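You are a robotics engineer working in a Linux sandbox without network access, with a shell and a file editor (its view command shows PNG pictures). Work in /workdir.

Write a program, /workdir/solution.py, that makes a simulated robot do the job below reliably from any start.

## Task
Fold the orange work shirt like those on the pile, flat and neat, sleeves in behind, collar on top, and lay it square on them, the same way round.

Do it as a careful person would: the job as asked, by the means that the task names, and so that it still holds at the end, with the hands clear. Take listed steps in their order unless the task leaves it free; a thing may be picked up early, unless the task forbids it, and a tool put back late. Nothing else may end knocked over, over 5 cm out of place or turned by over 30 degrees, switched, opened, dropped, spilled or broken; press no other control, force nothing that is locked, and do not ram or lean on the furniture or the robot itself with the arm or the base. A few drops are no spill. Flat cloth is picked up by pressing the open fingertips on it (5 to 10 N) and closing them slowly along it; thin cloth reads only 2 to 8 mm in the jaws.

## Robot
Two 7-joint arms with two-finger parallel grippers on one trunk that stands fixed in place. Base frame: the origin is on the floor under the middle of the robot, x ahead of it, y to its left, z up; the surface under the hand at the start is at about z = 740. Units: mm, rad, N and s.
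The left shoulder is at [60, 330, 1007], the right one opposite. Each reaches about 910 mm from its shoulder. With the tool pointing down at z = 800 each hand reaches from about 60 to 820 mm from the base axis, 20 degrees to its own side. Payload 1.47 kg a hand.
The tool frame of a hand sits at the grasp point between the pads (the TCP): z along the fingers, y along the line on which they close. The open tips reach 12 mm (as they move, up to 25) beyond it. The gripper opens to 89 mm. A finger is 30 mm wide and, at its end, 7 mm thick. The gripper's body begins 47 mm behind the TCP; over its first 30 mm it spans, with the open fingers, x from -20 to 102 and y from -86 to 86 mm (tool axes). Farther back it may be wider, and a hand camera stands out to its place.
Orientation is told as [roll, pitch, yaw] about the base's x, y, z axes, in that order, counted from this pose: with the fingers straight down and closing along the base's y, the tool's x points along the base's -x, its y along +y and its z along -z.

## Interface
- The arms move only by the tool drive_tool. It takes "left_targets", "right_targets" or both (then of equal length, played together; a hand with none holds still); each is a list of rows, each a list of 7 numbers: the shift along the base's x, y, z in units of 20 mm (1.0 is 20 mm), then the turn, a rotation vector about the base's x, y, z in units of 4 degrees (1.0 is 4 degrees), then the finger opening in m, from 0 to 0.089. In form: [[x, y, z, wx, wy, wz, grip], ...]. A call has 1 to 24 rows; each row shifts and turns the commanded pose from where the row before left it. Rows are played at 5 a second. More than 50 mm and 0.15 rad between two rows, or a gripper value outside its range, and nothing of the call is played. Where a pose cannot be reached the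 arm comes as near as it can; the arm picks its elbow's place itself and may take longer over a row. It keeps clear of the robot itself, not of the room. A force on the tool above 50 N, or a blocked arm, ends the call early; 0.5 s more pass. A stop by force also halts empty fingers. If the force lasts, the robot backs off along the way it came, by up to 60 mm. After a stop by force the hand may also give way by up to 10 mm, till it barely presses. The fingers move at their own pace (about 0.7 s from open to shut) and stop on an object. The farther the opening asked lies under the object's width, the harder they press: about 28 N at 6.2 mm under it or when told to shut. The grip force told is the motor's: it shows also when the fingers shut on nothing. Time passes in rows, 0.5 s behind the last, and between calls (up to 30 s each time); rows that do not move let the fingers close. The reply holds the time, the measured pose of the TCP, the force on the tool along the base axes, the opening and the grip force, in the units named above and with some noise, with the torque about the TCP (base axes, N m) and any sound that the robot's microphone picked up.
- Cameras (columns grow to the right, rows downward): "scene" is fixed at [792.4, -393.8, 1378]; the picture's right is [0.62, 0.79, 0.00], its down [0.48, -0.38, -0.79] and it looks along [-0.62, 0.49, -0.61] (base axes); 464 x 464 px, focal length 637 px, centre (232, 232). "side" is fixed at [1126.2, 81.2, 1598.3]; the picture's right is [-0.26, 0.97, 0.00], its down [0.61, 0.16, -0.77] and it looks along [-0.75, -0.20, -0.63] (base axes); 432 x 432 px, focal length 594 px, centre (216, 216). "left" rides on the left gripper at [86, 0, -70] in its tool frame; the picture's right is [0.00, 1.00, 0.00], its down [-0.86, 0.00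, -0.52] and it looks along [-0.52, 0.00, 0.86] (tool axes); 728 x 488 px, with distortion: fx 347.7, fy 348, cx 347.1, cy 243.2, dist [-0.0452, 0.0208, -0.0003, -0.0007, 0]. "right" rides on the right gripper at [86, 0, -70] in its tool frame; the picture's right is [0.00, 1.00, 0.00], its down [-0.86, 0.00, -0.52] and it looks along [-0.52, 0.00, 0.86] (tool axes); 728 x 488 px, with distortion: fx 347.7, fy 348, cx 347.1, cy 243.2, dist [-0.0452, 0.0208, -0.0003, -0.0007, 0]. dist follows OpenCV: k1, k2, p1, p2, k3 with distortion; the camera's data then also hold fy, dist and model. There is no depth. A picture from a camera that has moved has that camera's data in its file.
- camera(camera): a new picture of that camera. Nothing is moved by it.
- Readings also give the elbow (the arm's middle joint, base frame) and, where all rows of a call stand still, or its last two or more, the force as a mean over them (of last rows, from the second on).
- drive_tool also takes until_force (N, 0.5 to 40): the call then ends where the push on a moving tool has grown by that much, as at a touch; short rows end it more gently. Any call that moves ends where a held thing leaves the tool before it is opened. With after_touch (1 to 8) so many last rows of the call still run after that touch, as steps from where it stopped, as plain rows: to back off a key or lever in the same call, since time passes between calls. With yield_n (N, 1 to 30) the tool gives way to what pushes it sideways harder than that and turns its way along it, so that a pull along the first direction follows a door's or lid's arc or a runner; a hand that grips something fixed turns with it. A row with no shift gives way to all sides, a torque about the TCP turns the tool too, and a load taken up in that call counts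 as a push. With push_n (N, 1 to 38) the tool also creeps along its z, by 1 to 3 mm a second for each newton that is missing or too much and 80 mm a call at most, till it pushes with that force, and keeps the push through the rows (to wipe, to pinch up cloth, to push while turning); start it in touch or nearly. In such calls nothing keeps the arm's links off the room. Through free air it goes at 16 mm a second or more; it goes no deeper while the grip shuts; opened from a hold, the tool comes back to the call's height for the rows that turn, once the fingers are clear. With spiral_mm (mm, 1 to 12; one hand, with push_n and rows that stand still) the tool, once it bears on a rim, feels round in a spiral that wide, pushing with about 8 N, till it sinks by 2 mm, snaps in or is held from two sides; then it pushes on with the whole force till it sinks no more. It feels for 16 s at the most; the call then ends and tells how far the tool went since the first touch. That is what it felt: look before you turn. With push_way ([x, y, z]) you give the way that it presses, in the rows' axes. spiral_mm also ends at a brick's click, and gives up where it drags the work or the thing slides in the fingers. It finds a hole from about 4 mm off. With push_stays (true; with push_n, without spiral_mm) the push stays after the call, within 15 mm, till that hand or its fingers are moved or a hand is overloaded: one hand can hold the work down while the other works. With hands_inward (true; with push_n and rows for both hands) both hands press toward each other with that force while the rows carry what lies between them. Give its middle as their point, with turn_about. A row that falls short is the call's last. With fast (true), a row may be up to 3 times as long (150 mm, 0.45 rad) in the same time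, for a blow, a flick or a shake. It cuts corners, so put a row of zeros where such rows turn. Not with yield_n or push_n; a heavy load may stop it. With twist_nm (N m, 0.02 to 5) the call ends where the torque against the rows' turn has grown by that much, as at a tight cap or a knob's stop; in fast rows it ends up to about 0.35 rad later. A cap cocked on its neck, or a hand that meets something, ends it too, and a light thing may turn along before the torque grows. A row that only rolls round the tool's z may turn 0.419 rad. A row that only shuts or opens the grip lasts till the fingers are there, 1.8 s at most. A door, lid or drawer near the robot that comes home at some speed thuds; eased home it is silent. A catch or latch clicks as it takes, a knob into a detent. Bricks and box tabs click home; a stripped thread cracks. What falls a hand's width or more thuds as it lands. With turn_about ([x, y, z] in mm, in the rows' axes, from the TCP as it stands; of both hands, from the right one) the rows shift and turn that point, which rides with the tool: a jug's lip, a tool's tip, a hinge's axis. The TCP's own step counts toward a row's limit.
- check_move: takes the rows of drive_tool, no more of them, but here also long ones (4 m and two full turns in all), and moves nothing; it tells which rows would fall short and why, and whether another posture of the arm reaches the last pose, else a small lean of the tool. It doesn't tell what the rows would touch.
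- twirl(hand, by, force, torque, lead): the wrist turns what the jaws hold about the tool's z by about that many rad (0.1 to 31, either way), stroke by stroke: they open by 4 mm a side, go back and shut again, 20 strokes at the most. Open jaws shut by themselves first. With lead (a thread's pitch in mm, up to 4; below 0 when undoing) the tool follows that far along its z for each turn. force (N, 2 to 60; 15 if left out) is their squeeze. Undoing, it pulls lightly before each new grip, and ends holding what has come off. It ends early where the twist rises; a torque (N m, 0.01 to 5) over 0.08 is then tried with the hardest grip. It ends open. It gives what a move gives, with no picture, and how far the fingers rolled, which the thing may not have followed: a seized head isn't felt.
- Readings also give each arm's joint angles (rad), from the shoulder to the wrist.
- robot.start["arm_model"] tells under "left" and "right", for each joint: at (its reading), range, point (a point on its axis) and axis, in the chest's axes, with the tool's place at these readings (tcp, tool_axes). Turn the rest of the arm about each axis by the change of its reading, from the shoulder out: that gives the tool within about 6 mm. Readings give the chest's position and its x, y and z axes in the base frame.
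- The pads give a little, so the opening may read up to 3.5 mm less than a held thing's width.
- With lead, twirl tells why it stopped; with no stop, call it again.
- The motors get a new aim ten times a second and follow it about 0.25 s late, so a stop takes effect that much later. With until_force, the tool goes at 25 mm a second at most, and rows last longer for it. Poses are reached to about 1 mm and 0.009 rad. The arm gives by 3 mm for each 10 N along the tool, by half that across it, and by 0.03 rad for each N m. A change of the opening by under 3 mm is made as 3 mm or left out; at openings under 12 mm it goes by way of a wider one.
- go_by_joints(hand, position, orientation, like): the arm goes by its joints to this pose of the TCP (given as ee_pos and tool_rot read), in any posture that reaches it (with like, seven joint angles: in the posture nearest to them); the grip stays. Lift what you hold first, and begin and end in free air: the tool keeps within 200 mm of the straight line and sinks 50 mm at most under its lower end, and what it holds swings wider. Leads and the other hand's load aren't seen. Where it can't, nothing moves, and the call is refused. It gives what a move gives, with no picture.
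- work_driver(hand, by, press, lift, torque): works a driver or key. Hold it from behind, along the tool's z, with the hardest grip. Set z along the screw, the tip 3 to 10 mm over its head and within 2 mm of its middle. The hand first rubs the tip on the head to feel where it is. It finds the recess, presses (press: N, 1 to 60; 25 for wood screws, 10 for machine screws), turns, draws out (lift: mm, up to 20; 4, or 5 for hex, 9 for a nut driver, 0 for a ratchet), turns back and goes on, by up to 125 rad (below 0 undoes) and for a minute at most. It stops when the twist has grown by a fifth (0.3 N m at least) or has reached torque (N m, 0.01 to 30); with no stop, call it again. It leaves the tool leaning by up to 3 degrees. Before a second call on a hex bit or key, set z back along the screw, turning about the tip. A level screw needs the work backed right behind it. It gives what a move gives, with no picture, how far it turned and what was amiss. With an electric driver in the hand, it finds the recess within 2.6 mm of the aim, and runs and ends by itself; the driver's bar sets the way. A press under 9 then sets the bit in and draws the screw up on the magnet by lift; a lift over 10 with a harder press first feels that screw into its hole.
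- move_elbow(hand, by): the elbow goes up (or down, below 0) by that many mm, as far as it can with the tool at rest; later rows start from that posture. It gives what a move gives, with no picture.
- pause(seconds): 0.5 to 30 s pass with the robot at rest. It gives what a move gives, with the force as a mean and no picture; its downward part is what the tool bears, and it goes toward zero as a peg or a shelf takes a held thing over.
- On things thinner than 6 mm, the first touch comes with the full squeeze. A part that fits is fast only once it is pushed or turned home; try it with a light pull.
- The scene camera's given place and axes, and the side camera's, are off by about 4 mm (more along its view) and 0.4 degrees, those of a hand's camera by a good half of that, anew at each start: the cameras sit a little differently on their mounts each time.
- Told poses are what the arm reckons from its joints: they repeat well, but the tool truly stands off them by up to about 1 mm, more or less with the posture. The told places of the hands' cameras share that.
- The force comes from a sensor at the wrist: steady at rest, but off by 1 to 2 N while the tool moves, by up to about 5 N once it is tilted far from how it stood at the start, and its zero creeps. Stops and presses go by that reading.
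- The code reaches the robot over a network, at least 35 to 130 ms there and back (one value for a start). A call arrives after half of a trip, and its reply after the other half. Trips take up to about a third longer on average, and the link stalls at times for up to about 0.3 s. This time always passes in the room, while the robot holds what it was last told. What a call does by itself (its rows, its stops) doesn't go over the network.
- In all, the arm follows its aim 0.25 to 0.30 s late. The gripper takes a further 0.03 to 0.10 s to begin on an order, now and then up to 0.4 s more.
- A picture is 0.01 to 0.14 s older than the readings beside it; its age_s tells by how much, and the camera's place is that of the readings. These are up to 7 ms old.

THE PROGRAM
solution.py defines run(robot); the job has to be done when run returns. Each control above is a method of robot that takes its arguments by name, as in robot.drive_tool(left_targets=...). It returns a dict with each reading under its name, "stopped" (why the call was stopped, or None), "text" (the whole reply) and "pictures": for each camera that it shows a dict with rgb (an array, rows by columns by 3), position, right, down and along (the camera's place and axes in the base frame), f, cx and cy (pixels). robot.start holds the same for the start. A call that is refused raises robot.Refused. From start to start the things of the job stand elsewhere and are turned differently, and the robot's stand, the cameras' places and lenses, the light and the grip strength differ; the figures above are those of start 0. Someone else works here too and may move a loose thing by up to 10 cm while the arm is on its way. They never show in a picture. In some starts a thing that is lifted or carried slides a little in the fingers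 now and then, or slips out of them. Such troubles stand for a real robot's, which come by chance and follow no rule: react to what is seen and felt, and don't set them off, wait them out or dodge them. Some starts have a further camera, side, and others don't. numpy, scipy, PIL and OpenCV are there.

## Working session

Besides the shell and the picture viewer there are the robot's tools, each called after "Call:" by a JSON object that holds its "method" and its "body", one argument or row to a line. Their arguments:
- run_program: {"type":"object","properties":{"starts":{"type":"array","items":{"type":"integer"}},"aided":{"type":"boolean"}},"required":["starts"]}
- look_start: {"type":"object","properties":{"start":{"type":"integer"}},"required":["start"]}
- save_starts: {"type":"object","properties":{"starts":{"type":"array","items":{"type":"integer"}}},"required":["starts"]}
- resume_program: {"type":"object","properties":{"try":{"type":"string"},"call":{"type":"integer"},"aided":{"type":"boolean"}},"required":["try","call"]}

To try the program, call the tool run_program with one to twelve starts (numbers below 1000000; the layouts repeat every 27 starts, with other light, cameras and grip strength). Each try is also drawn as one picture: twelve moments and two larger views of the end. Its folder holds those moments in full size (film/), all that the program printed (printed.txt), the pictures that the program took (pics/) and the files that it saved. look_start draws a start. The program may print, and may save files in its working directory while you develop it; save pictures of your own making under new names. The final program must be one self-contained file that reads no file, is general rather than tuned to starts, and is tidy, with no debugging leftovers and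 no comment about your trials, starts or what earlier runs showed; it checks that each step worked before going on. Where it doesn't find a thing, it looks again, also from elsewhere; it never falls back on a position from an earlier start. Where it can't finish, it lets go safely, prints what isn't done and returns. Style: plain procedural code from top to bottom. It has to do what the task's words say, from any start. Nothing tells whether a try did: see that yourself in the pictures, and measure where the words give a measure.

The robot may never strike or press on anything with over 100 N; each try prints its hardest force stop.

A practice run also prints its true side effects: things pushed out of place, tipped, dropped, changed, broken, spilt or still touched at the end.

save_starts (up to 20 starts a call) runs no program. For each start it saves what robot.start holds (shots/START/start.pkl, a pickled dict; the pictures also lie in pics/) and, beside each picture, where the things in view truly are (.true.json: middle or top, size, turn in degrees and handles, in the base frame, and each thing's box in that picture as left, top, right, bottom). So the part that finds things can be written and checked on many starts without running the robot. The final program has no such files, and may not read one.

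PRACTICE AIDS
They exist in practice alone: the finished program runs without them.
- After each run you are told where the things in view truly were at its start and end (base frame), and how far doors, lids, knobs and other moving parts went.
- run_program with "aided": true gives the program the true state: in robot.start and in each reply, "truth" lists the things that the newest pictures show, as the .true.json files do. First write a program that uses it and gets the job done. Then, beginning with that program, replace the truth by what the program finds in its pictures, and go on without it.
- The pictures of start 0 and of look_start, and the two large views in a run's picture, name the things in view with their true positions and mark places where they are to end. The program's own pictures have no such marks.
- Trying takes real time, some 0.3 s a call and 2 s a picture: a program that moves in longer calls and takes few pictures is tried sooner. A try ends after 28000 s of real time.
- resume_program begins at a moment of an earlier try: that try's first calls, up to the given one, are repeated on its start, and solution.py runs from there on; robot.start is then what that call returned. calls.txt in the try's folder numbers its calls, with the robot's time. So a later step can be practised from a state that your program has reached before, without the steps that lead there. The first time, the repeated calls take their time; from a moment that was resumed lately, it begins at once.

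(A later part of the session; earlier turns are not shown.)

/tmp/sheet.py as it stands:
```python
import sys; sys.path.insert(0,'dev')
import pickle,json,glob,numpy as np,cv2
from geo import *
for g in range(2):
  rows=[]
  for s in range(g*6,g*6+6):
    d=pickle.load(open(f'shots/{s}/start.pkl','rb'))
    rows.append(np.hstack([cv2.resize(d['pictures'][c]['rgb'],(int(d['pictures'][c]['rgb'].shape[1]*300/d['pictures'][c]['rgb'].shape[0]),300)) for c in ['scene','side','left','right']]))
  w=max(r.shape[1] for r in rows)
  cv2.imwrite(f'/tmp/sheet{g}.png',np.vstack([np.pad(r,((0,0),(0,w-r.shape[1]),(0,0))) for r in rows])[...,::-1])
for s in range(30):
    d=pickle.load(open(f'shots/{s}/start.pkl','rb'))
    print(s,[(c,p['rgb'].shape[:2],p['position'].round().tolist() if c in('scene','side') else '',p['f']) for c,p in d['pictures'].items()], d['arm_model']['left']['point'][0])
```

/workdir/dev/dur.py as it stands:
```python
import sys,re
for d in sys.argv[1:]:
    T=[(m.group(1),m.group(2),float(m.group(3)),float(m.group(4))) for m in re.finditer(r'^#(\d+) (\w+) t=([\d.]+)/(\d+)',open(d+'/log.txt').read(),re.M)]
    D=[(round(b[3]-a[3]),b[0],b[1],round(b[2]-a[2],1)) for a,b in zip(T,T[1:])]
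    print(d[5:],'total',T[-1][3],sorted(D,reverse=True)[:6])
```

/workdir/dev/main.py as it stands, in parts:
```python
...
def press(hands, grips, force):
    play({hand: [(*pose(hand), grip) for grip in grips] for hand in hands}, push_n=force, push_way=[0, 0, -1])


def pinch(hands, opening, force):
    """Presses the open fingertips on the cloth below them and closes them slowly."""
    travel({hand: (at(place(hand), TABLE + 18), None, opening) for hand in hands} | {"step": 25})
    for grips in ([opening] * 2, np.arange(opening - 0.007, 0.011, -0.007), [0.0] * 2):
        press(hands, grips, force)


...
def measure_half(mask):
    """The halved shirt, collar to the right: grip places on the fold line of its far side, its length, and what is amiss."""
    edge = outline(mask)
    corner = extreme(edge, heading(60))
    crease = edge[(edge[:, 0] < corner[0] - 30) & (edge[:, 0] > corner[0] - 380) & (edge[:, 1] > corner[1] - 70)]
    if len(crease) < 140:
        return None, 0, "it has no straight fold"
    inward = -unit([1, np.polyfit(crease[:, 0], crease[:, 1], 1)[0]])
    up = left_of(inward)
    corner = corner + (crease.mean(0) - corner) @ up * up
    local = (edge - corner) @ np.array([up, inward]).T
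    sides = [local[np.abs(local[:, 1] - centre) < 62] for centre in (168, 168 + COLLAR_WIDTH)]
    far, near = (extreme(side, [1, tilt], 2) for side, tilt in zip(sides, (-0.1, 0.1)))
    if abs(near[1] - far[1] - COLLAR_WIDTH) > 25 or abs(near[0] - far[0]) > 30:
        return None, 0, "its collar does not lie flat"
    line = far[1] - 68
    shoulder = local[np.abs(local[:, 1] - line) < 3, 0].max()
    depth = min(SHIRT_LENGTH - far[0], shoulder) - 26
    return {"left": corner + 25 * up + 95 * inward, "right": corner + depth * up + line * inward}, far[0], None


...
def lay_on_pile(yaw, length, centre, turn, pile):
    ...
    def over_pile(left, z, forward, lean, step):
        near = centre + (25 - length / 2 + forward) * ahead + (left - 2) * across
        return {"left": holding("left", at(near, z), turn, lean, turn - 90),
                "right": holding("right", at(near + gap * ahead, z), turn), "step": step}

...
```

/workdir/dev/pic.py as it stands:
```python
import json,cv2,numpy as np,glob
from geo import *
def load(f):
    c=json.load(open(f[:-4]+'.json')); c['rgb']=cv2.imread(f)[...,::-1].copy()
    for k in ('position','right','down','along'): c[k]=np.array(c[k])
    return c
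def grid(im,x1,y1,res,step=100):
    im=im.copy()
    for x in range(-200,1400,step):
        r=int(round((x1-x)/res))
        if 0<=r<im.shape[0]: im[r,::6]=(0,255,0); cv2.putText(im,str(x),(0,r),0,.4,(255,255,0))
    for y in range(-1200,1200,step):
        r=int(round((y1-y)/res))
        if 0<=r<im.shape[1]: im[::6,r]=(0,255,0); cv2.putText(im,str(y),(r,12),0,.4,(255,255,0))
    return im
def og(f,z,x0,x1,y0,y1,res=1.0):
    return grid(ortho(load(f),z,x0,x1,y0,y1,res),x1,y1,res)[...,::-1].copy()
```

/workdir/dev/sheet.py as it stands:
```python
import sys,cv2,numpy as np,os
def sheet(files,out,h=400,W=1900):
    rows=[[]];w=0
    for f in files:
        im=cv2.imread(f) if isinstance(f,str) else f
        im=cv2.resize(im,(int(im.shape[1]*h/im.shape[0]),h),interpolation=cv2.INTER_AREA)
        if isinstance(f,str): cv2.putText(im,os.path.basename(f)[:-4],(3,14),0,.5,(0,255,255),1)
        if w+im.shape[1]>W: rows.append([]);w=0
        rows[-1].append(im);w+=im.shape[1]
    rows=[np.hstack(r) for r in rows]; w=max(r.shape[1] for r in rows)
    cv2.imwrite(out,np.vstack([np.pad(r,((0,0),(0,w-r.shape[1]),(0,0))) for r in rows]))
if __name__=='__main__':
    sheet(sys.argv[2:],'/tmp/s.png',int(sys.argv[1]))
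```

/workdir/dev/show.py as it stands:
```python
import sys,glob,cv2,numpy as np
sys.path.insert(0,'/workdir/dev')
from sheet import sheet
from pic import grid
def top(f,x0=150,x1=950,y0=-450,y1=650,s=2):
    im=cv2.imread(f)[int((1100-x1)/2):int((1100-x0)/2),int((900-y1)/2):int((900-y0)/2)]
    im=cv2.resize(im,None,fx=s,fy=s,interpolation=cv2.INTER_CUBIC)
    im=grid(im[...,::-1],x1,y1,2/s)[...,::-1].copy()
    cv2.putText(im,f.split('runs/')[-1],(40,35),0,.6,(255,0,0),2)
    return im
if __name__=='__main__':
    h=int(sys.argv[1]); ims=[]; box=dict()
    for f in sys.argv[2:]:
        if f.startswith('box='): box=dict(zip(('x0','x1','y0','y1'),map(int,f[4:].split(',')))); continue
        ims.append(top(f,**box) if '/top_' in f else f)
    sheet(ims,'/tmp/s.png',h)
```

```bash
cd /workdir && cp dev/main.py dev/main_042.py && python3 - <<'E'
s=open('dev/main.py').read()
s=s.replace('''    return {"left": corner + 25 * up + 95 * inward, "right": corner + depth * up + line * inward}, far[0], None''',
'''    # With both grips about equally far along the crease it hangs plumb, and so lands square on the pile.
    return {"left": corner + 25 * up + (line - 12) * inward, "right": corner + depth * up + line * inward}, far[0], None''')
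s=s.replace('''    for grips in ([opening] * 2, np.arange(opening - 0.007, 0.011, -0.007), [0.0] * 2):
        press(hands, grips, force)
''','''    press(hands, [opening] * 4 + list(np.arange(opening - 0.007, 0.011, -0.007)), force)
    press(hands, [0.0] * 2, force)
''')
s=s.replace("near = centre + (25 - length / 2 + forward) * ahead","near = centre + (25 - length / 2 - 0.2 * turn + forward) * ahead")
open('dev/main.py','w').write(s)
E
cat dev/main.py dev/wrap.py > solution.py; python3 -c "import ast;ast.parse(open('solution.py').read())"; diff dev/main.py dev/main_042.py
```

```text
207,208c207,208
<     press(hands, [opening] * 4 + list(np.arange(opening - 0.007, 0.011, -0.007)), force)
<     press(hands, [0.0] * 2, force)
---
>     for grips in ([opening] * 2, np.arange(opening - 0.007, 0.011, -0.007), [0.0] * 2):
>         press(hands, grips, force)
377,378c377
<     # With both grips about equally far along the crease it hangs plumb, and so lands square on the pile.
<     return {"left": corner + 25 * up + (line - 12) * inward, "right": corner + depth * up + line * inward}, far[0], None
---
>     return {"left": corner + 25 * up + 95 * inward, "right": corner + depth * up + line * inward}, far[0], None
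579c578
<         near = centre + (25 - length / 2 - 0.2 * turn + forward) * ahead + (left - 2) * across
---
>         near = centre + (25 - length / 2 + forward) * ahead + (left - 2) * across
```

Call:
{"method": "run_program", "body": {
  "starts": [37,50,30,77,85,86,87,94,96,99,101,103],
  "aided": true
}}

```text
start 37: the program ran to its end; ended at 163 s after 86 calls; force stops 0; side effects: none; picture: runs/043_start37/film.png
truly, at the start (base frame, mm): orange work shirt middle [463.0, 65.0, 759.0], its own corners (two of the hem, then the upper outer ends) [[358.0, 292.0, 742.0], [404.0, -153.0, 745.0], [569.0, -104.0, 741.0], [460.0, 265.0, 741.0]], the middle of its top edge [572.0, 55.0, 742.0], 37% lying open
truly, at the end (base frame, mm): orange work shirt middle [585.0, -429.0, 814.0], its own corners (two of the hem, then the upper outer ends) [[726.0, -412.0, 800.0], [667.0, -426.0, 804.0], [662.0, -344.0, 801.0], [589.0, -362.0, 812.0]], the middle of its top edge [772.0, -441.0, 804.0], 28% lying open; folded orange work shirt middle [598.0, -432.0, 789.0], turned -91.0 degrees
   measure_half -> [{'left': [693, 313], 'right': [671, 46]}, 336.1, None]
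   measure_half -> [{'left': [692, 313], 'right': [671, 46]}, 335.9, None]
   pile_shift -> [0, 0]
   measure_folded -> [[10, -4, 12, 0], -9.9, 148.1]

start 50: the program ran to its end; ended at 171 s after 89 calls; force stops 0; side effects: none; picture: runs/043_start50/film.png
truly, at the start (base frame, mm): orange work shirt middle [508.0, -93.0, 759.0], its own corners (two of the hem, then the upper outer ends) [[370.0, 116.0, 742.0], [483.0, -316.0, 745.0], [639.0, -243.0, 741.0], [475.0, 105.0, 741.0]], the middle of its top edge [617.0, -85.0, 742.0], 37% lying open
truly, at the end (base frame, mm): orange work shirt middle [633.0, -607.0, 810.0], its own corners (two of the hem, then the upper outer ends) [[764.0, -592.0, 800.0], [751.0, -643.0, 804.0], [717.0, -548.0, 800.0], [679.0, -659.0, 808.0]], the middle of its top edge [818.0, -628.0, 801.0], 29% lying open; folded orange work shirt middle [640.0, -607.0, 789.0], turned -97.0 degrees
   measure_half -> [{'left': [683, 330], 'right': [667, 85]}, 363.8, None]
   measure_half -> [{'left': [684, 330], 'right': [668, 87]}, 365.5, None]
   pile_shift -> [0, 0]
   measure_folded -> [[4, 1, 14, 6], -0.3, 143.4]

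start 30: the program ran to its end; ended at 149 s after 83 calls; force stops 0; side effects: none; picture: runs/043_start30/film.png
truly, at the start (base frame, mm): orange work shirt middle [433.0, 113.0, 759.0], its own corners (two of the hem, then the upper outer ends) [[395.0, 360.0, 742.0], [317.0, -80.0, 745.0], [489.0, -78.0, 741.0], [485.0, 306.0, 741.0]], the middle of its top edge [535.0, 74.0, 742.0], 37% lying open; folded orange work shirt middle [519.0, -437.0, 789.0], turned -78.0 degrees; folded orange work shirt middle [527.0, -429.0, 769.0], turned -77.0 degrees; folded orange work shirt middle [523.0, -433.0, 749.0], turned -80.0 degrees
truly, at the end (base frame, mm): orange work shirt middle [515.0, -431.0, 810.0], its own corners (two of the hem, then the upper outer ends) [[646.0, -381.0, 802.0], [656.0, -428.0, 800.0], [562.0, -340.0, 800.0], [571.0, -465.0, 808.0]], the middle of its top edge [692.0, -399.0, 800.0], 28% lying open; folded orange work shirt middle [525.0, -434.0, 789.0], turned -78.0 degrees
   measure_half -> [{'left': [686, 327], 'right': [666, 70]}, 350.5, None]
   measure_half -> [{'left': [687, 327], 'right': [667, 68]}, 350.0, None]
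   pile_shift -> [0, 0]
   measure_folded -> [[1, -5, 14, 5], -10.2, 145.0]

start 77: the program ran to its end; ended at 166 s after 89 calls; force stops 0; side effects: none; picture: runs/043_start77/film.png
truly, at the start (base frame, mm): orange work shirt middle [508.0, -92.0, 759.0], its own corners (two of the hem, then the upper outer ends) [[370.0, 116.0, 742.0], [483.0, -316.0, 745.0], [639.0, -242.0, 741.0], [475.0, 105.0, 741.0]], the middle of its top edge [617.0, -85.0, 742.0], 37% lying open; folded orange work shirt middle [650.0, -602.0, 789.0], turned -97.0 degrees; folded orange work shirt middle [662.0, -603.0, 769.0], turned -96.0 degrees
truly, at the end (base frame, mm): orange work shirt middle [632.0, -610.0, 810.0], its own corners (two of the hem, then the upper outer ends) [[758.0, -605.0, 800.0], [769.0, -660.0, 800.0], [708.0, -548.0, 800.0], [675.0, -671.0, 808.0]], the middle of its top edge [816.0, -630.0, 801.0], 28% lying open; folded orange work shirt middle [640.0, -611.0, 789.0], turned -96.0 degrees
   measure_half -> [{'left': [680, 324], 'right': [664, 79]}, 363.6, None]
   measure_half -> [{'left': [681, 324], 'right': [665, 78]}, 362.3, None]
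   pile_shift -> [0, 0]
   measure_folded -> [[-4, -1, 13, 4], -2.0, 146.4]

start 85: the program ran to its end; ended at 159 s after 91 calls; force stops 0; side effects: none; picture: runs/043_start85/film.png
truly, at the start (base frame, mm): orange work shirt middle [457.0, -75.0, 759.0], its own corners (two of the hem, then the upper outer ends) [[415.0, 172.0, 742.0], [343.0, -269.0, 745.0], [515.0, -265.0, 741.0], [507.0, 119.0, 741.0]], the middle of its top edge [559.0, -112.0, 742.0], 37% lying open; folded orange work shirt middle [439.0, -601.0, 789.0], turned -85.0 degrees; folded orange work shirt middle [449.0, -588.0, 769.0], turned -84.0 degrees; folded orange work shirt middle [445.0, -598.0, 749.0], turned -87.0 degrees
truly, at the end (base frame, mm): orange work shirt middle [420.0, -611.0, 809.0], its own corners (two of the hem, then the upper outer ends) [[549.0, -599.0, 800.0], [574.0, -661.0, 800.0], [463.0, -553.0, 800.0], [471.0, -655.0, 806.0]], the middle of its top edge [599.0, -595.0, 800.0], 29% lying open; folded orange work shirt middle [430.0, -605.0, 789.0], turned -86.0 degrees
   measure_half -> [{'left': [671, 324], 'right': [661, 74]}, 359.3, None]
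   measure_half -> [{'left': [671, 324], 'right': [661, 72]}, 357.2, None]
   pile_shift -> [0, 0]
   measure_folded -> [[-3, 8, 10, 1], -2.1, 147.0]

start 86: the program ran to its end; ended at 153 s after 85 calls; force stops 0; side effects: none; picture: runs/043_start86/film.png
truly, at the start (base frame, mm): orange work shirt middle [461.0, 65.0, 759.0], its own corners (two of the hem, then the upper outer ends) [[477.0, 315.0, 742.0], [307.0, -99.0, 745.0], [476.0, -133.0, 741.0], [554.0, 243.0, 741.0]], the middle of its top edge [553.0, 6.0, 742.0], 37% lying open; folded orange work shirt middle [504.0, -442.0, 789.0], turned -72.0 degrees
truly, at the end (base frame, mm): orange work shirt middle [511.0, -436.0, 810.0], its own corners (two of the hem, then the upper outer ends) [[628.0, -345.0, 801.0], [647.0, -407.0, 800.0], [550.0, -336.0, 800.0], [568.0, -462.0, 808.0]], the middle of its top edge [685.0, -380.0, 800.0], 28% lying open; folded orange work shirt middle [518.0, -437.0, 789.0], turned -70.0 degrees
   measure_half -> [{'left': [694, 325], 'right': [670, 72]}, 355.2, None]
   measure_half -> [{'left': [694, 325], 'right': [670, 72]}, 354.8, None]
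   pile_shift -> [0, 0]
   measure_folded -> [[-2, -1, 14, 2], -9.0, 147.1]

start 87: the program ran to its end; ended at 158 s after 87 calls; force stops 0; side effects: none; picture: runs/043_start87/film.png
truly, at the start (base frame, mm): orange work shirt middle [421.0, 74.0, 759.0], its own corners (two of the hem, then the upper outer ends) [[362.0, 317.0, 742.0], [322.0, -128.0, 745.0], [494.0, -111.0, 741.0], [457.0, 271.0, 741.0]], the middle of its top edge [526.0, 44.0, 742.0], 37% lying open
truly, at the end (base frame, mm): orange work shirt middle [493.0, -498.0, 810.0], its own corners (two of the hem, then the upper outer ends) [[619.0, -447.0, 809.0], [621.0, -504.0, 804.0], [545.0, -415.0, 800.0], [563.0, -529.0, 808.0]], the middle of its top edge [671.0, -462.0, 800.0], 28% lying open; folded orange work shirt middle [504.0, -500.0, 789.0], turned -78.0 degrees
   measure_half -> [{'left': [678, 328], 'right': [662, 78]}, 358.0, None]
   measure_half -> [{'left': [679, 328], 'right': [663, 78]}, 359.1, None]
   pile_shift -> [0, 0]
   measure_folded -> [[5, -4, 14, 6], -3.3, 146.0]

start 94: the program ran to its end; ended at 156 s after 82 calls; force stops 0; side effects: none; picture: runs/043_start94/film.png
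truly, at the start (base frame, mm): orange work shirt middle [455.0, 110.0, 759.0], its own corners (two of the hem, then the upper outer ends) [[394.0, 352.0, 742.0], [357.0, -93.0, 745.0], [529.0, -75.0, 741.0], [489.0, 307.0, 741.0]], the middle of its top edge [561.0, 81.0, 742.0], 37% lying open
truly, at the end (base frame, mm): orange work shirt middle [555.0, -431.0, 811.0], its own corners (two of the hem, then the upper outer ends) [[668.0, -382.0, 800.0], [690.0, -421.0, 802.0], [599.0, -338.0, 800.0], [562.0, -344.0, 823.0]], the middle of its top edge [737.0, -393.0, 800.0], 28% lying open; folded orange work shirt middle [566.0, -438.0, 789.0], turned -73.0 degrees
   measure_half -> [{'left': [708, 322], 'right': [681, 69]}, 354.4, None]
   measure_half -> [{'left': [709, 322], 'right': [681, 69]}, 354.3, None]
   pile_shift -> [0, 0]
   measure_folded -> [[-4, -3, 14, 6], -13.3, 145.1]

start 96: the program ran to its end; ended at 156 s after 83 calls; force stops 0; side effects: none; picture: runs/043_start96/film.png
truly, at the start (base frame, mm): orange work shirt middle [420.0, 57.0, 759.0], its own corners (two of the hem, then the upper outer ends) [[302.0, 277.0, 742.0], [376.0, -164.0, 745.0], [537.0, -104.0, 741.0], [405.0, 256.0, 741.0]], the middle of its top edge [530.0, 54.0, 742.0], 36% lying open; folded orange work shirt middle [494.0, -476.0, 789.0], turned -86.0 degrees; folded orange work shirt middle [504.0, -463.0, 769.0], turned -84.0 degrees; folded orange work shirt middle [499.0, -473.0, 749.0], turned -87.0 degrees
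truly, at the end (base frame, mm): orange work shirt middle [485.0, -480.0, 810.0], its own corners (two of the hem, then the upper outer ends) [[606.0, -450.0, 800.0], [598.0, -489.0, 804.0], [554.0, -407.0, 800.0], [548.0, -526.0, 811.0]], the middle of its top edge [672.0, -463.0, 801.0], 29% lying open; folded orange work shirt middle [499.0, -478.0, 789.0], turned -85.0 degrees
   measure_half -> [{'left': [687, 330], 'right': [668, 83]}, 360.9, None]
   measure_half -> [{'left': [687, 330], 'right': [668, 82]}, 360.7, None]
   pile_shift -> [0, 0]
   measure_folded -> [[10, 4, 14, 2], 0.5, 141.0]

start 99: the program ran to its end; ended at 155 s after 82 calls; force stops 0; side effects: none; picture: runs/043_start99/film.png
truly, at the start (base frame, mm): orange work shirt middle [452.0, 96.0, 759.0], its own corners (two of the hem, then the upper outer ends) [[367.0, 331.0, 742.0], [374.0, -116.0, 745.0], [543.0, -81.0, 741.0], [466.0, 295.0, 741.0]], the middle of its top edge [559.0, 77.0, 742.0], 37% lying open; folded orange work shirt middle [536.0, -432.0, 789.0], turned -103.0 degrees; folded orange work shirt middle [547.0, -431.0, 769.0], turned -102.0 degrees; folded orange work shirt middle [540.0, -433.0, 749.0], turned -104.0 degrees
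truly, at the end (base frame, mm): orange work shirt middle [514.0, -423.0, 810.0], its own corners (two of the hem, then the upper outer ends) [[645.0, -437.0, 802.0], [616.0, -487.0, 804.0], [591.0, -366.0, 800.0], [556.0, -485.0, 809.0]], the middle of its top edge [690.0, -475.0, 800.0], 28% lying open; folded orange work shirt middle [527.0, -430.0, 789.0], turned -103.0 degrees
   measure_half -> [{'left': [685, 325], 'right': [666, 70]}, 353.5, None]
   measure_half -> [{'left': [685, 325], 'right': [666, 70]}, 353.7, None]
   pile_shift -> [0, 0]
   measure_folded -> [[4, 1, 11, 6], -11.1, 144.6]

start 101: the program ran to its end; ended at 163 s after 85 calls; force stops 0; side effects: none; picture: runs/043_start101/film.png
truly, at the start (base frame, mm): orange work shirt middle [458.0, -15.0, 759.0], its own corners (two of the hem, then the upper outer ends) [[403.0, 229.0, 742.0], [357.0, -216.0, 745.0], [528.0, -201.0, 741.0], [497.0, 181.0, 741.0]], the middle of its top edge [563.0, -47.0, 742.0], 37% lying open
truly, at the end (base frame, mm): orange work shirt middle [557.0, -543.0, 810.0], its own corners (two of the hem, then the upper outer ends) [[693.0, -559.0, 800.0], [677.0, -603.0, 800.0], [630.0, -486.0, 800.0], [603.0, -606.0, 808.0]], the middle of its top edge [735.0, -591.0, 800.0], 29% lying open
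   measure_half -> [{'left': [687, 327], 'right': [668, 78]}, 359.7, None]
   measure_half -> [{'left': [688, 327], 'right': [669, 77]}, 358.1, None]
   pile_shift -> [0, 0]
   measure_folded -> [[1, 1, 14, -1], -6.3, 143.5]

start 103: the program ran to its end; ended at 156 s after 83 calls; force stops 0; side effects: none; picture: runs/043_start103/film.png
truly, at the start (base frame, mm): orange work shirt middle [361.0, 6.0, 759.0], its own corners (two of the hem, then the upper outer ends) [[270.0, 239.0, 742.0], [291.0, -208.0, 745.0], [458.0, -168.0, 741.0], [370.0, 206.0, 741.0]], the middle of its top edge [470.0, -9.0, 742.0], 37% lying open; folded orange work shirt middle [546.0, -483.0, 789.0], turned -105.0 degrees; folded orange work shirt middle [557.0, -480.0, 769.0], turned -104.0 degrees; folded orange work shirt middle [549.0, -482.0, 749.0], turned -106.0 degrees
truly, at the end (base frame, mm): orange work shirt middle [543.0, -484.0, 810.0], its own corners (two of the hem, then the upper outer ends) [[681.0, -489.0, 800.0], [648.0, -546.0, 806.0], [624.0, -427.0, 800.0], [582.0, -532.0, 810.0]], the middle of its top edge [720.0, -537.0, 800.0], 29% lying open; folded orange work shirt middle [548.0, -486.0, 789.0], turned -104.0 degrees
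   measure_half -> [{'left': [680, 326], 'right': [668, 75]}, 358.4, None]
   measure_half -> [{'left': [682, 326], 'right': [669, 75]}, 358.2, None]
   pile_shift -> [0, 0]
   measure_folded -> [[-4, -1, 16, 1], -10.4, 149.0]
```

```bash
cd /workdir; python3 dev/dur.py runs/043_* | cut -c1-110; python3 dev/reg.py runs/043_*; python3 dev/fin.py runs/043_*
```

```text
043_start101 total 1450.0 [(133, '58', 'd2', 5.8), (124, '16', 'd2', 5.7), (89, '60', 'd12', 3.2), (72, '66', 
043_start103 total 1294.0 [(128, '16', 'd2', 5.8), (78, '64', 'd12', 4.1), (66, '59', 'd12', 3.2), (61, '65', 
043_start30 total 1272.0 [(98, '62', 'd12', 4.5), (71, '24', 'd11', 4.6), (69, '63', 'd12', 3.8), (68, '58', '
043_start37 total 1368.0 [(117, '16', 'd2', 5.9), (69, '57', 'd10', 3.9), (68, '65', 'd12', 3.8), (65, '60', '
043_start50 total 1406.0 [(144, '16', 'd2', 5.7), (76, '62', 'd12', 3.1), (71, '67', 'd12', 4.0), (68, '68', '
043_start77 total 1377.0 [(133, '16', 'd2', 5.8), (76, '66', 'd12', 4.2), (69, '59', 'd10', 4.4), (65, '62', '
043_start85 total 1372.0 [(127, '16', 'd2', 5.7), (74, '60', 'd10', 4.6), (71, '63', 'd12', 3.2), (67, '69', '
043_start86 total 1362.0 [(138, '16', 'd2', 5.8), (79, '59', 'd12', 3.8), (75, '65', 'd12', 3.8), (69, '64', '
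043_start87 total 1379.0 [(143, '16', 'd2', 5.7), (71, '60', 'd12', 3.1), (70, '25', 'd11', 4.3), (66, '57', '
043_start94 total 1397.0 [(174, '16', 'd2', 5.8), (123, '53', 'd2', 5.7), (68, '55', 'd12', 3.1), (64, '21', '
043_start96 total 1364.0 [(148, '16', 'd2', 5.9), (81, '54', 'd10', 4.6), (71, '57', 'd12', 3.3), (70, '62', '
043_start99 total 1369.0 [(134, '16', 'd2', 5.8), (118, '57', 'd2', 5.8), (74, '63', 'd12', 3.9), (71, '64', '
                 cre  line     L    dL    cw    Ai    Bu    px    py    pt    bn    br    bf    bl  coff    nr    nl    fr    fl  neck necky   top    ex    et
043_start94     -3.7    87   354     2   148    75   279   553  -225    -1    -4    -3    14     6   -13  -163  -173   172   156   176    -6   843     1  -1.2
043_start30     -1.8    93   350     3   146    81   284   513  -224    -1     1    -5    14     5   -10  -169  -176   169   148   169    -1   840     2  -1.2
043_start37     -1.9    93   336     4   148    82   292   563  -227    -2    10    -4    12     0   -10  -156  -164   162   161   174    -5   848    -2  -0.4
043_start86     -2.6    98   355     1   150    86   279   508  -226    -1    -2    -1    14     2    -9  -162  -168   173   147   176    -6   842     0  -1.2
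043_start96     -1.5   105   361    -2   147    92   274   503  -228     0    10     4    14     2     0  -183  -179   165   156   173     0   830     2  -1.0
043_start50     -0.8   106   366    -4   149    94   269   625  -245   -29     4     1    14     6    -0  -174  -170   171   156   178     1   838     1  -0.6
043_start99     -1.6   106   354    -6   147    94   280   534  -225   -10     4     1    11     6   -11  -174  -173   160   156   169    -8   838     1  -0.3
043_start101    -1.6   107   358    -6   147    95   276   561  -227   -10     1     1    14    -1    -6  -174  -165   166   162   175    -7   832     0  -0.6
043_start103    -0.1   109   358    -6   150    97   276   545  -232   -10    -4    -1    16     1   -10  -166  -172   169   148   178    -5   838    -1  -1.4
043_start77     -1.0   110   362    -4   149    97   272   634  -251   -34    -4    -1    13     4    -2  -170  -166   173   158   177    -2   835     1   0.7
043_start87     -0.9   110   359    -7   148    98   275   503  -223    -1     5    -4    14     6    -3  -176  -175   170   154   171     4   847     2  -1.2
043_start85      0.5   123   357    -8   149   111   276   506  -231    -1    -3     8    10     1    -2  -162  -176   155   151   168    -0   835     2  -1.2
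```

View /tmp/s.png

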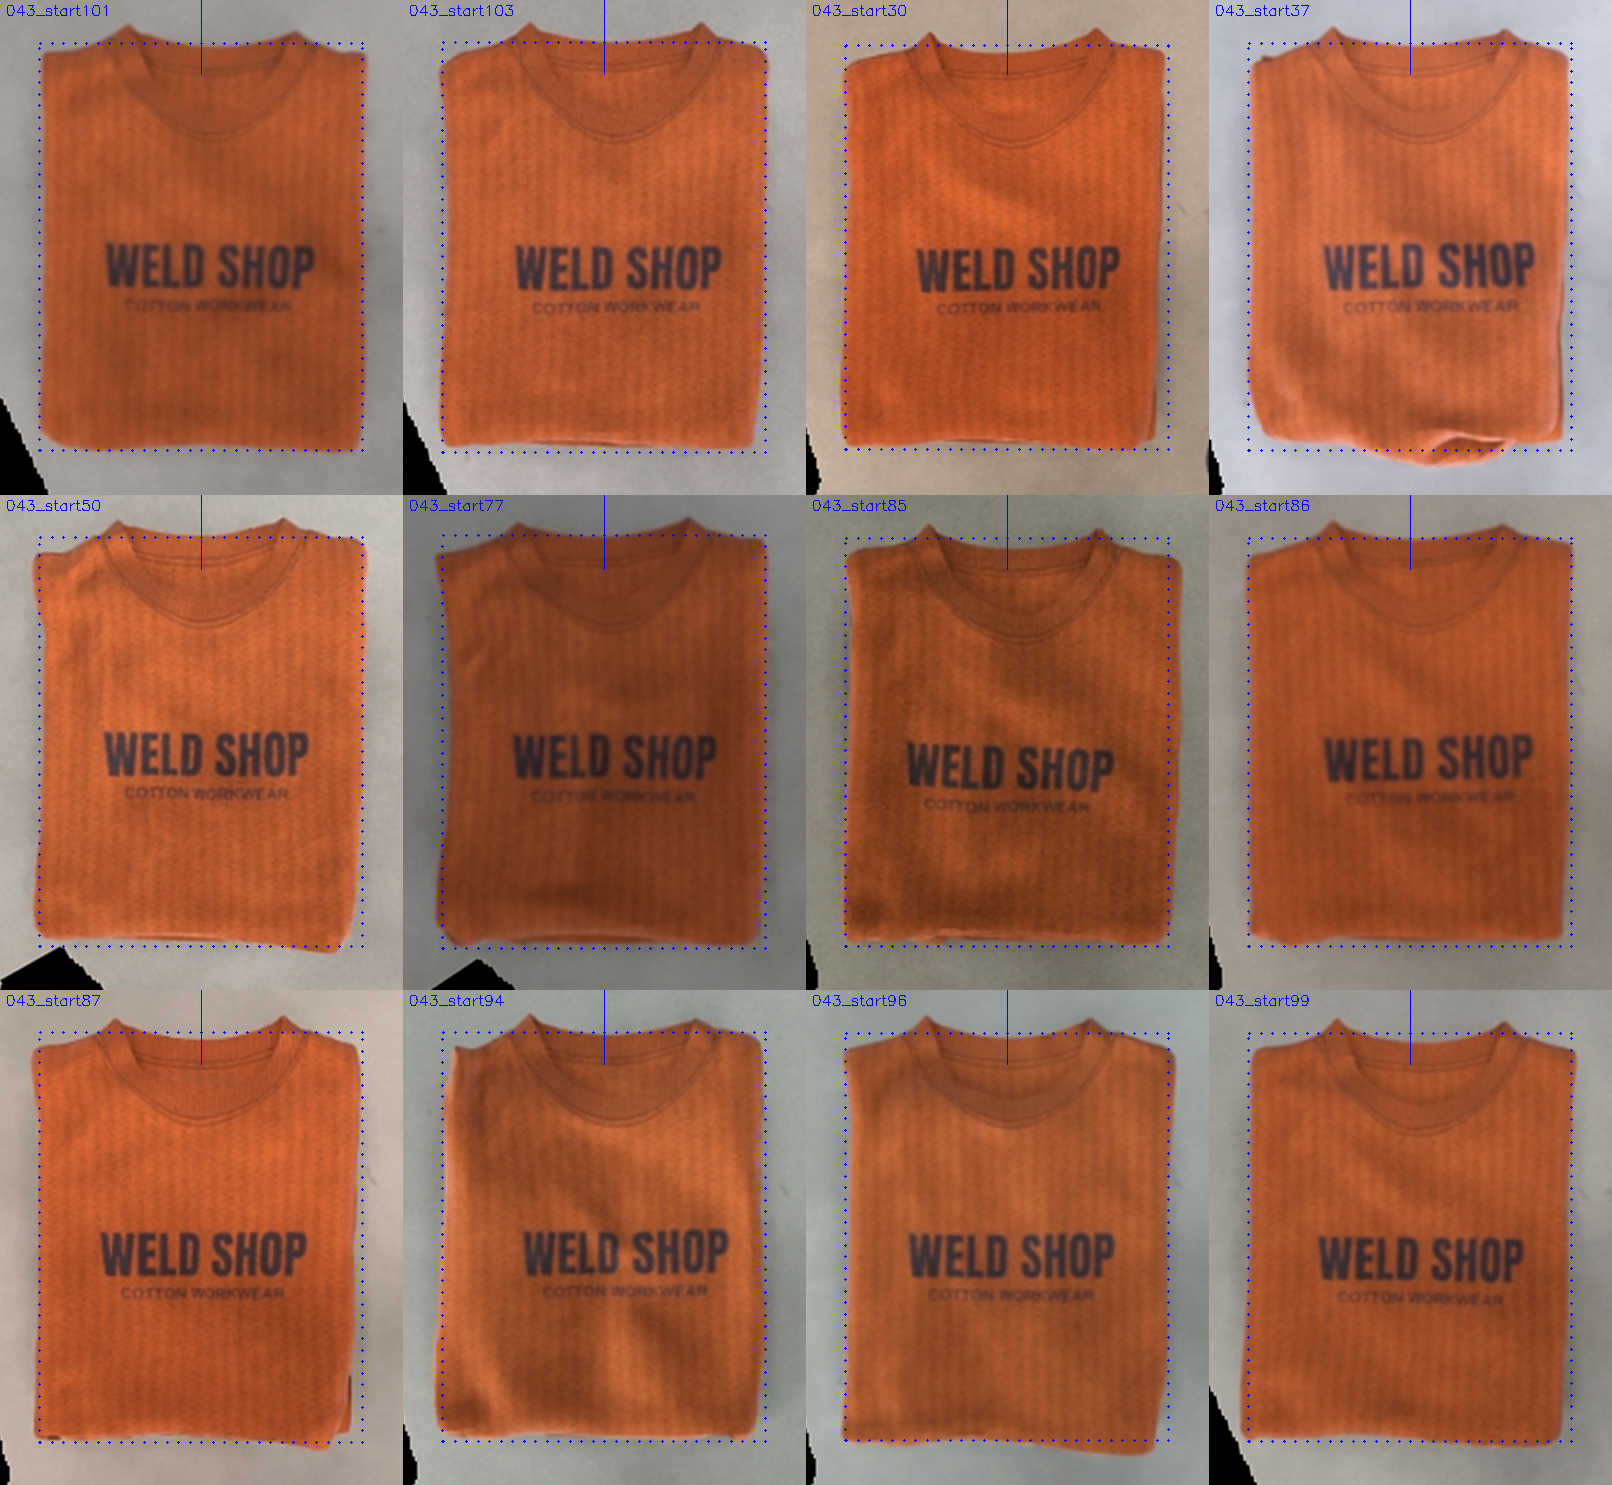

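```bash
cd /workdir && python3 dev/show.py 450 box=230,860,-130,430 runs/043_start37/top_09.png runs/042_start37/top_09.png runs/043_start94/top_09.png runs/043_start30/top_09.png runs/035_start1081/top_09.png runs/035_start1085/top_09.png runs/043_start87/top_09.png runs/043_start96/top_09.png; for r in 043_start37 042_start37 043_start94; do echo $r; awk '/find_shoulders/{f=1} f{print} /measure_half/{exit}' runs/$r/log.txt | sed 's/ J[-0-9.,]*//g' | cut -c1-200; done
```

```text
043_start37
   find_shoulders -> [{'left': [562, 253], 'right': [691, -60]}, 22.4]
#11 d11 t=17.3/22 l[561, 253, 864] F[-0.3, 0.3, 0.1] w88.8 r[691, -60, 865] F[-0.2, 0.0, 0.2] w88.8 
   view 4 750.0
   mismatch -> 0.0
#14 d4 t=19.2/30 l[561, 253, 784] F[-0.2, 0.3, -0.1] w44.9 r[692, -60, 784] F[0.0, -0.2, 0.1] w45.1 
#15 d8 t=23.1/82 l[563, 253, 768] F[-0.5, 1.4, 6.8] w16.1 r[693, -59, 768] F[-0.8, -0.1, 8.4] w15.6 
#16 d2 t=29.0/199 l[563, 253, 768] F[0.0, 1.1, 6.7] w6.0 r[693, -59, 768] F[-0.8, 0.0, 6.9] w4.3 
#17 d3 t=30.3/227 l[541, 253, 843] F[-0.1, 0.6, -0.1] w5.5 r[671, -60, 842] F[-0.1, 0.0, -0.2] w4.3 
#18 d12 t=34.3/292 l[608, 161, 1234] F[-0.2, 0.0, -0.2] w5.2 r[415, -102, 1237] F[0.0, 0.0, -0.5] w4.0 
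#19 d11 t=38.0/339 l[704, -71, 1380] F[-0.3, 0.1, -0.8] w5.2 r[338, -90, 1396] F[0.0, 0.0, -0.3] w4.0 
#20 d2 t=39.9/359 l[710, -71, 1381] F[-1.3, 0.2, -0.2] w5.2 r[332, -89, 1396] F[0.7, -0.4, -0.6] w4.0 
#21 d2 t=41.0/372 l[713, -72, 1381] F[-1.6, 0.3, -0.3] w5.2 r[328, -89, 1396] F[1.1, -0.4, -0.7] w4.0 
#22 d2 t=42.1/385 l[716, -72, 1381] F[-2.3, -0.3, -0.2] w5.2 r[326, -90, 1396] F[1.4, -0.4, -0.8] w4.0 
#23 d12 t=45.5/432 l[724, 233, 1193] F[-0.9, 0.0, -0.6] w5.2 r[336, 212, 1167] F[0.5, -0.2, -0.3] w4.0 
#24 d12 t=48.6/482 l[733, 277, 971] F[-1.0, 0.6, 0.3] w5.2 r[335, 262, 954] F[0.3, -0.2, -0.2] w4.0 
#25 d11 t=52.3/541 l[734, 186, 873] F[-0.6, 0.4, -0.2] w5.2 r[331, 179, 880] F[0.3, 0.2, -0.1] w4.0 
#26 d2 t=54.0/566 l[746, 186, 874] F[-2.6, 0.4, -0.5] w5.2 r[319, 179, 880] F[2.2, 0.1, -0.1] w4.3 
#27 d2 t=56.3/593 l[753, 185, 873] F[-5.1, 0.4, -0.1] w4.0 r[313, 179, 880] F[4.6, 0.1, -0.2] w4.8 
#28 d8 t=58.1/625 l[751, 128, 816] F[-5.6, 0.5, -0.1] w4.0 r[315, 120, 810] F[5.0, 0.5, -0.1] w5.2 
#29 d4 t=59.7/657 l[736, 105, 785] F[-0.3, 0.1, 0.3] w4.0 r[334, 105, 783] F[0.5, 0.3, 0.8] w3.1 
#30 d4 t=62.0/687 l[736, 105, 896] F[-0.4, 0.7, -0.2] w31.9 r[334, 104, 892] F[-0.2, 0.2, 0.0] w31.9 
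#31 d12 t=65.2/690 l[556, 281, 1196] F[-0.4, 0.1, 0.0] w88.8 r[525, 9, 1196] F[-0.6, -0.4, 0.6] w88.8 
#32 d1 t=66.3/692 l[542, 294, 1222] F[0.0, 0.0, 0.5] w88.8 r[542, 0, 1221] F[-0.3, -0.2, 0.2] w88.8 
   truth own [[782, 49, 754], [314, 19, 752], [343, 209, 745], [719, 178, 754]] neck [525.0, 18.0, 747.0] top 787.0 corners [[782, 49, 754], [781, 316, 748], [301, 324, 756], [314, 19, 752]]
   view 5 752.0
   measure_half -> [{'left': [693, 313], 'right': [671, 46]}, 336.1, None]
042_start37
   find_shoulders -> [{'left': [562, 253], 'right': [691, -59]}, 22.3]
#11 d11 t=17.7/23 l[560, 252, 866] F[-0.1, 0.5, -0.2] w88.8 r[692, -59, 866] F[0.0, -0.1, -0.1] w88.8 
   view 4 750.0
   mismatch -> 0.0
#14 d4 t=20.5/37 l[561, 253, 782] F[-0.2, 0.2, 0.0] w44.9 r[691, -59, 782] F[-0.2, -0.2, 0.0] w45.1 
#15 d2 t=21.6/47 l[562, 253, 777] F[-0.4, 0.5, 0.4] w44.9 r[691, -59, 776] F[0.2, 0.0, 0.1] w45.1 
#16 d4 t=24.7/81 l[563, 254, 768] F[-0.1, 1.2, 7.1] w15.6 r[693, -57, 768] F[-0.6, 0.8, 8.0] w15.6 
#17 d2 t=30.6/160 l[563, 254, 768] F[-0.4, 1.3, 6.9] w6.5 r[692, -57, 768] F[-1.6, 0.4, 8.0] w4.3 
#18 d3 t=32.1/185 l[541, 253, 843] F[-0.1, 0.4, -0.2] w4.0 r[671, -58, 841] F[-0.3, -0.2, -0.2] w4.0 
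#19 d12 t=36.0/232 l[607, 160, 1235] F[-0.4, 0.3, -0.8] w4.0 r[415, -101, 1237] F[-0.1, -0.2, -0.6] w4.0 
#20 d11 t=39.7/272 l[703, -69, 1380] F[-0.6, -0.2, -0.6] w4.0 r[339, -90, 1396] F[0.2, -0.3, -0.8] w4.0 
#21 d2 t=41.6/289 l[708, -70, 1381] F[-1.3, 0.2, -0.4] w4.0 r[333, -90, 1396] F[0.8, -0.4, -0.7] w4.0 
#22 d2 t=42.7/300 l[712, -70, 1381] F[-1.7, 0.1, -0.4] w4.0 r[330, -90, 1395] F[1.0, -0.2, -0.7] w4.0 
#23 d2 t=43.8/311 l[714, -71, 1381] F[-2.2, 0.3, -0.5] w4.0 r[327, -90, 1395] F[1.5, -0.4, -0.6] w4.0 
#24 d12 t=47.7/353 l[722, 233, 1194] F[-0.7, 0.3, -0.2] w3.6 r[337, 212, 1168] F[0.3, -0.4, -0.5] w2.9 
#25 d12 t=51.0/393 l[732, 278, 972] F[-0.6, 0.0, -0.1] w3.6 r[337, 261, 956] F[0.3, -0.1, -0.3] w2.9 
#26 d11 t=54.6/431 l[732, 184, 874] F[-0.8, 0.3, -0.5] w3.6 r[332, 177, 880] F[0.1, 0.1, -0.3] w2.9 
#27 d2 t=56.3/451 l[744, 183, 874] F[-2.9, 0.1, -0.4] w3.6 r[320, 177, 880] F[2.8, 0.0, -0.2] w2.9 
#28 d2 t=57.9/469 l[749, 182, 874] F[-4.6, 0.4, 0.0] w3.6 r[316, 177, 879] F[4.3, 0.1, -0.2] w2.9 
#29 d8 t=60.5/499 l[749, 115, 798] F[-4.8, 0.2, 0.0] w3.6 r[320, 108, 792] F[4.6, 0.5, 0.5] w2.9 
#30 d3 t=61.8/512 l[734, 103, 785] F[0.0, 0.5, -0.3] w3.6 r[335, 102, 782] F[0.6, 0.1, 0.8] w2.9 
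#31 d4 t=63.9/525 l[734, 103, 894] F[0.0, 0.2, -0.4] w31.6 r[335, 102, 892] F[-0.3, -0.3, 0.1] w31.6 
#32 d12 t=67.2/528 l[555, 281, 1197] F[0.2, 0.5, 0.3] w88.8 r[526, 9, 1195] F[-0.2, 0.1, -0.7] w88.3 
#33 d1 t=68.9/530 l[542, 294, 1221] F[-0.5, -0.3, 0.3] w88.8 r[541, 0, 1221] F[-0.3, -0.2, 0.3] w88.3 
   truth own [[798, 66, 742], [343, 34, 754], [301, 183, 741], [700, 165, 745]] neck [527.0, 17.0, 742.0] top 775.0 corners [[807, 69, 748], [784, 352, 755], [305, 335, 749], [339, 34, 742]]
   view 5 752.0
   measure_half -> [{'left': [689, 335], 'right': [670, 81]}, 355.2, None]
043_start94
   find_shoulders -> [{'left': [584, 273], 'right': [654, -53]}, 11.8]
#11 d11 t=15.3/19 l[584, 273, 864] F[-0.2, -0.3, -0.3] w88.7 r[655, -53, 865] F[0.0, 0.0, 0.1] w88.7 
   view 4 750.0
   mismatch -> 0.0
#14 d4 t=16.9/26 l[584, 273, 783] F[-0.1, -0.1, 0.1] w45.2 r[655, -53, 784] F[0.2, 0.1, 0.6] w44.9 
#15 d8 t=20.3/71 l[586, 273, 769] F[-0.1, 0.9, 6.0] w15.6 r[656, -51, 768] F[-0.4, 0.8, 7.4] w16.0 
#16 d2 t=26.1/245 l[585, 273, 768] F[-1.1, 0.3, 7.8] w4.1 r[656, -51, 768] F[0.2, 0.7, 6.8] w5.1 
#17 d3 t=27.7/275 l[564, 273, 843] F[-0.2, 0.0, -0.4] w4.1 r[635, -53, 842] F[-0.1, 0.0, -0.1] w2.7 
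#18 d12 t=31.6/338 l[620, 151, 1260] F[-0.4, -0.8, -0.7] w4.1 r[389, -99, 1264] F[0.2, 0.1, -0.5] w2.7 
#19 d10 t=34.9/385 l[702, -73, 1382] F[-2.4, -1.2, -2.0] w4.1 r[341, -88, 1396] F[0.8, 0.0, -0.6] w2.7 
#20 d12 t=38.6/442 l[713, 232, 1194] F[-0.6, -0.4, -0.6] w4.1 r[354, 213, 1168] F[0.2, -0.1, -0.5] w2.7 
#21 d12 t=42.4/506 l[721, 276, 974] F[-0.6, -0.3, -0.4] w3.7 r[354, 264, 957] F[0.2, 0.2, -0.2] w2.7 
#22 d11 t=45.8/561 l[723, 180, 875] F[-1.7, -1.5, -1.8] w3.7 r[348, 176, 881] F[0.5, -0.1, -0.2] w2.7 
#23 d2 t=47.3/583 l[735, 179, 874] F[-2.8, -1.2, -1.8] w3.7 r[336, 176, 880] F[1.5, -0.1, -0.2] w2.7 
#24 d2 t=48.8/604 l[745, 179, 874] F[-5.4, -1.5, -1.6] w3.7 r[326, 176, 880] F[4.1, -0.2, -0.3] w2.7 
#25 d8 t=51.2/656 l[723, 99, 784] F[-1.0, -1.4, -0.5] w3.7 r[352, 102, 783] F[0.1, -0.2, 0.4] w2.7 
#26 d4 t=53.5/684 l[722, 99, 894] F[-1.1, -1.1, -1.0] w31.6 r[351, 102, 893] F[0.3, -0.1, -0.3] w31.6 
#27 d12 t=56.6/687 l[555, 280, 1196] F[-0.4, -0.4, -0.1] w88.7 r[526, 8, 1196] F[0.1, 0.1, 0.4] w88.7 
#28 d1 t=57.5/688 l[542, 295, 1221] F[-0.1, -0.4, -0.1] w88.7 r[542, 0, 1222] F[0.0, -0.1, 0.6] w88.7 
   truth own [[784, 62, 754], [330, 57, 755], [375, 210, 745], [720, 150, 745]] neck [532.0, 19.0, 742.0] top 781.0 corners [[796, 328, 747], [317, 352, 752], [329, 55, 742], [784, 62, 754]]
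   view 5 752.0
   measure_half -> [{'left': [708, 322], 'right': [681, 69]}, 354.4, None]
```

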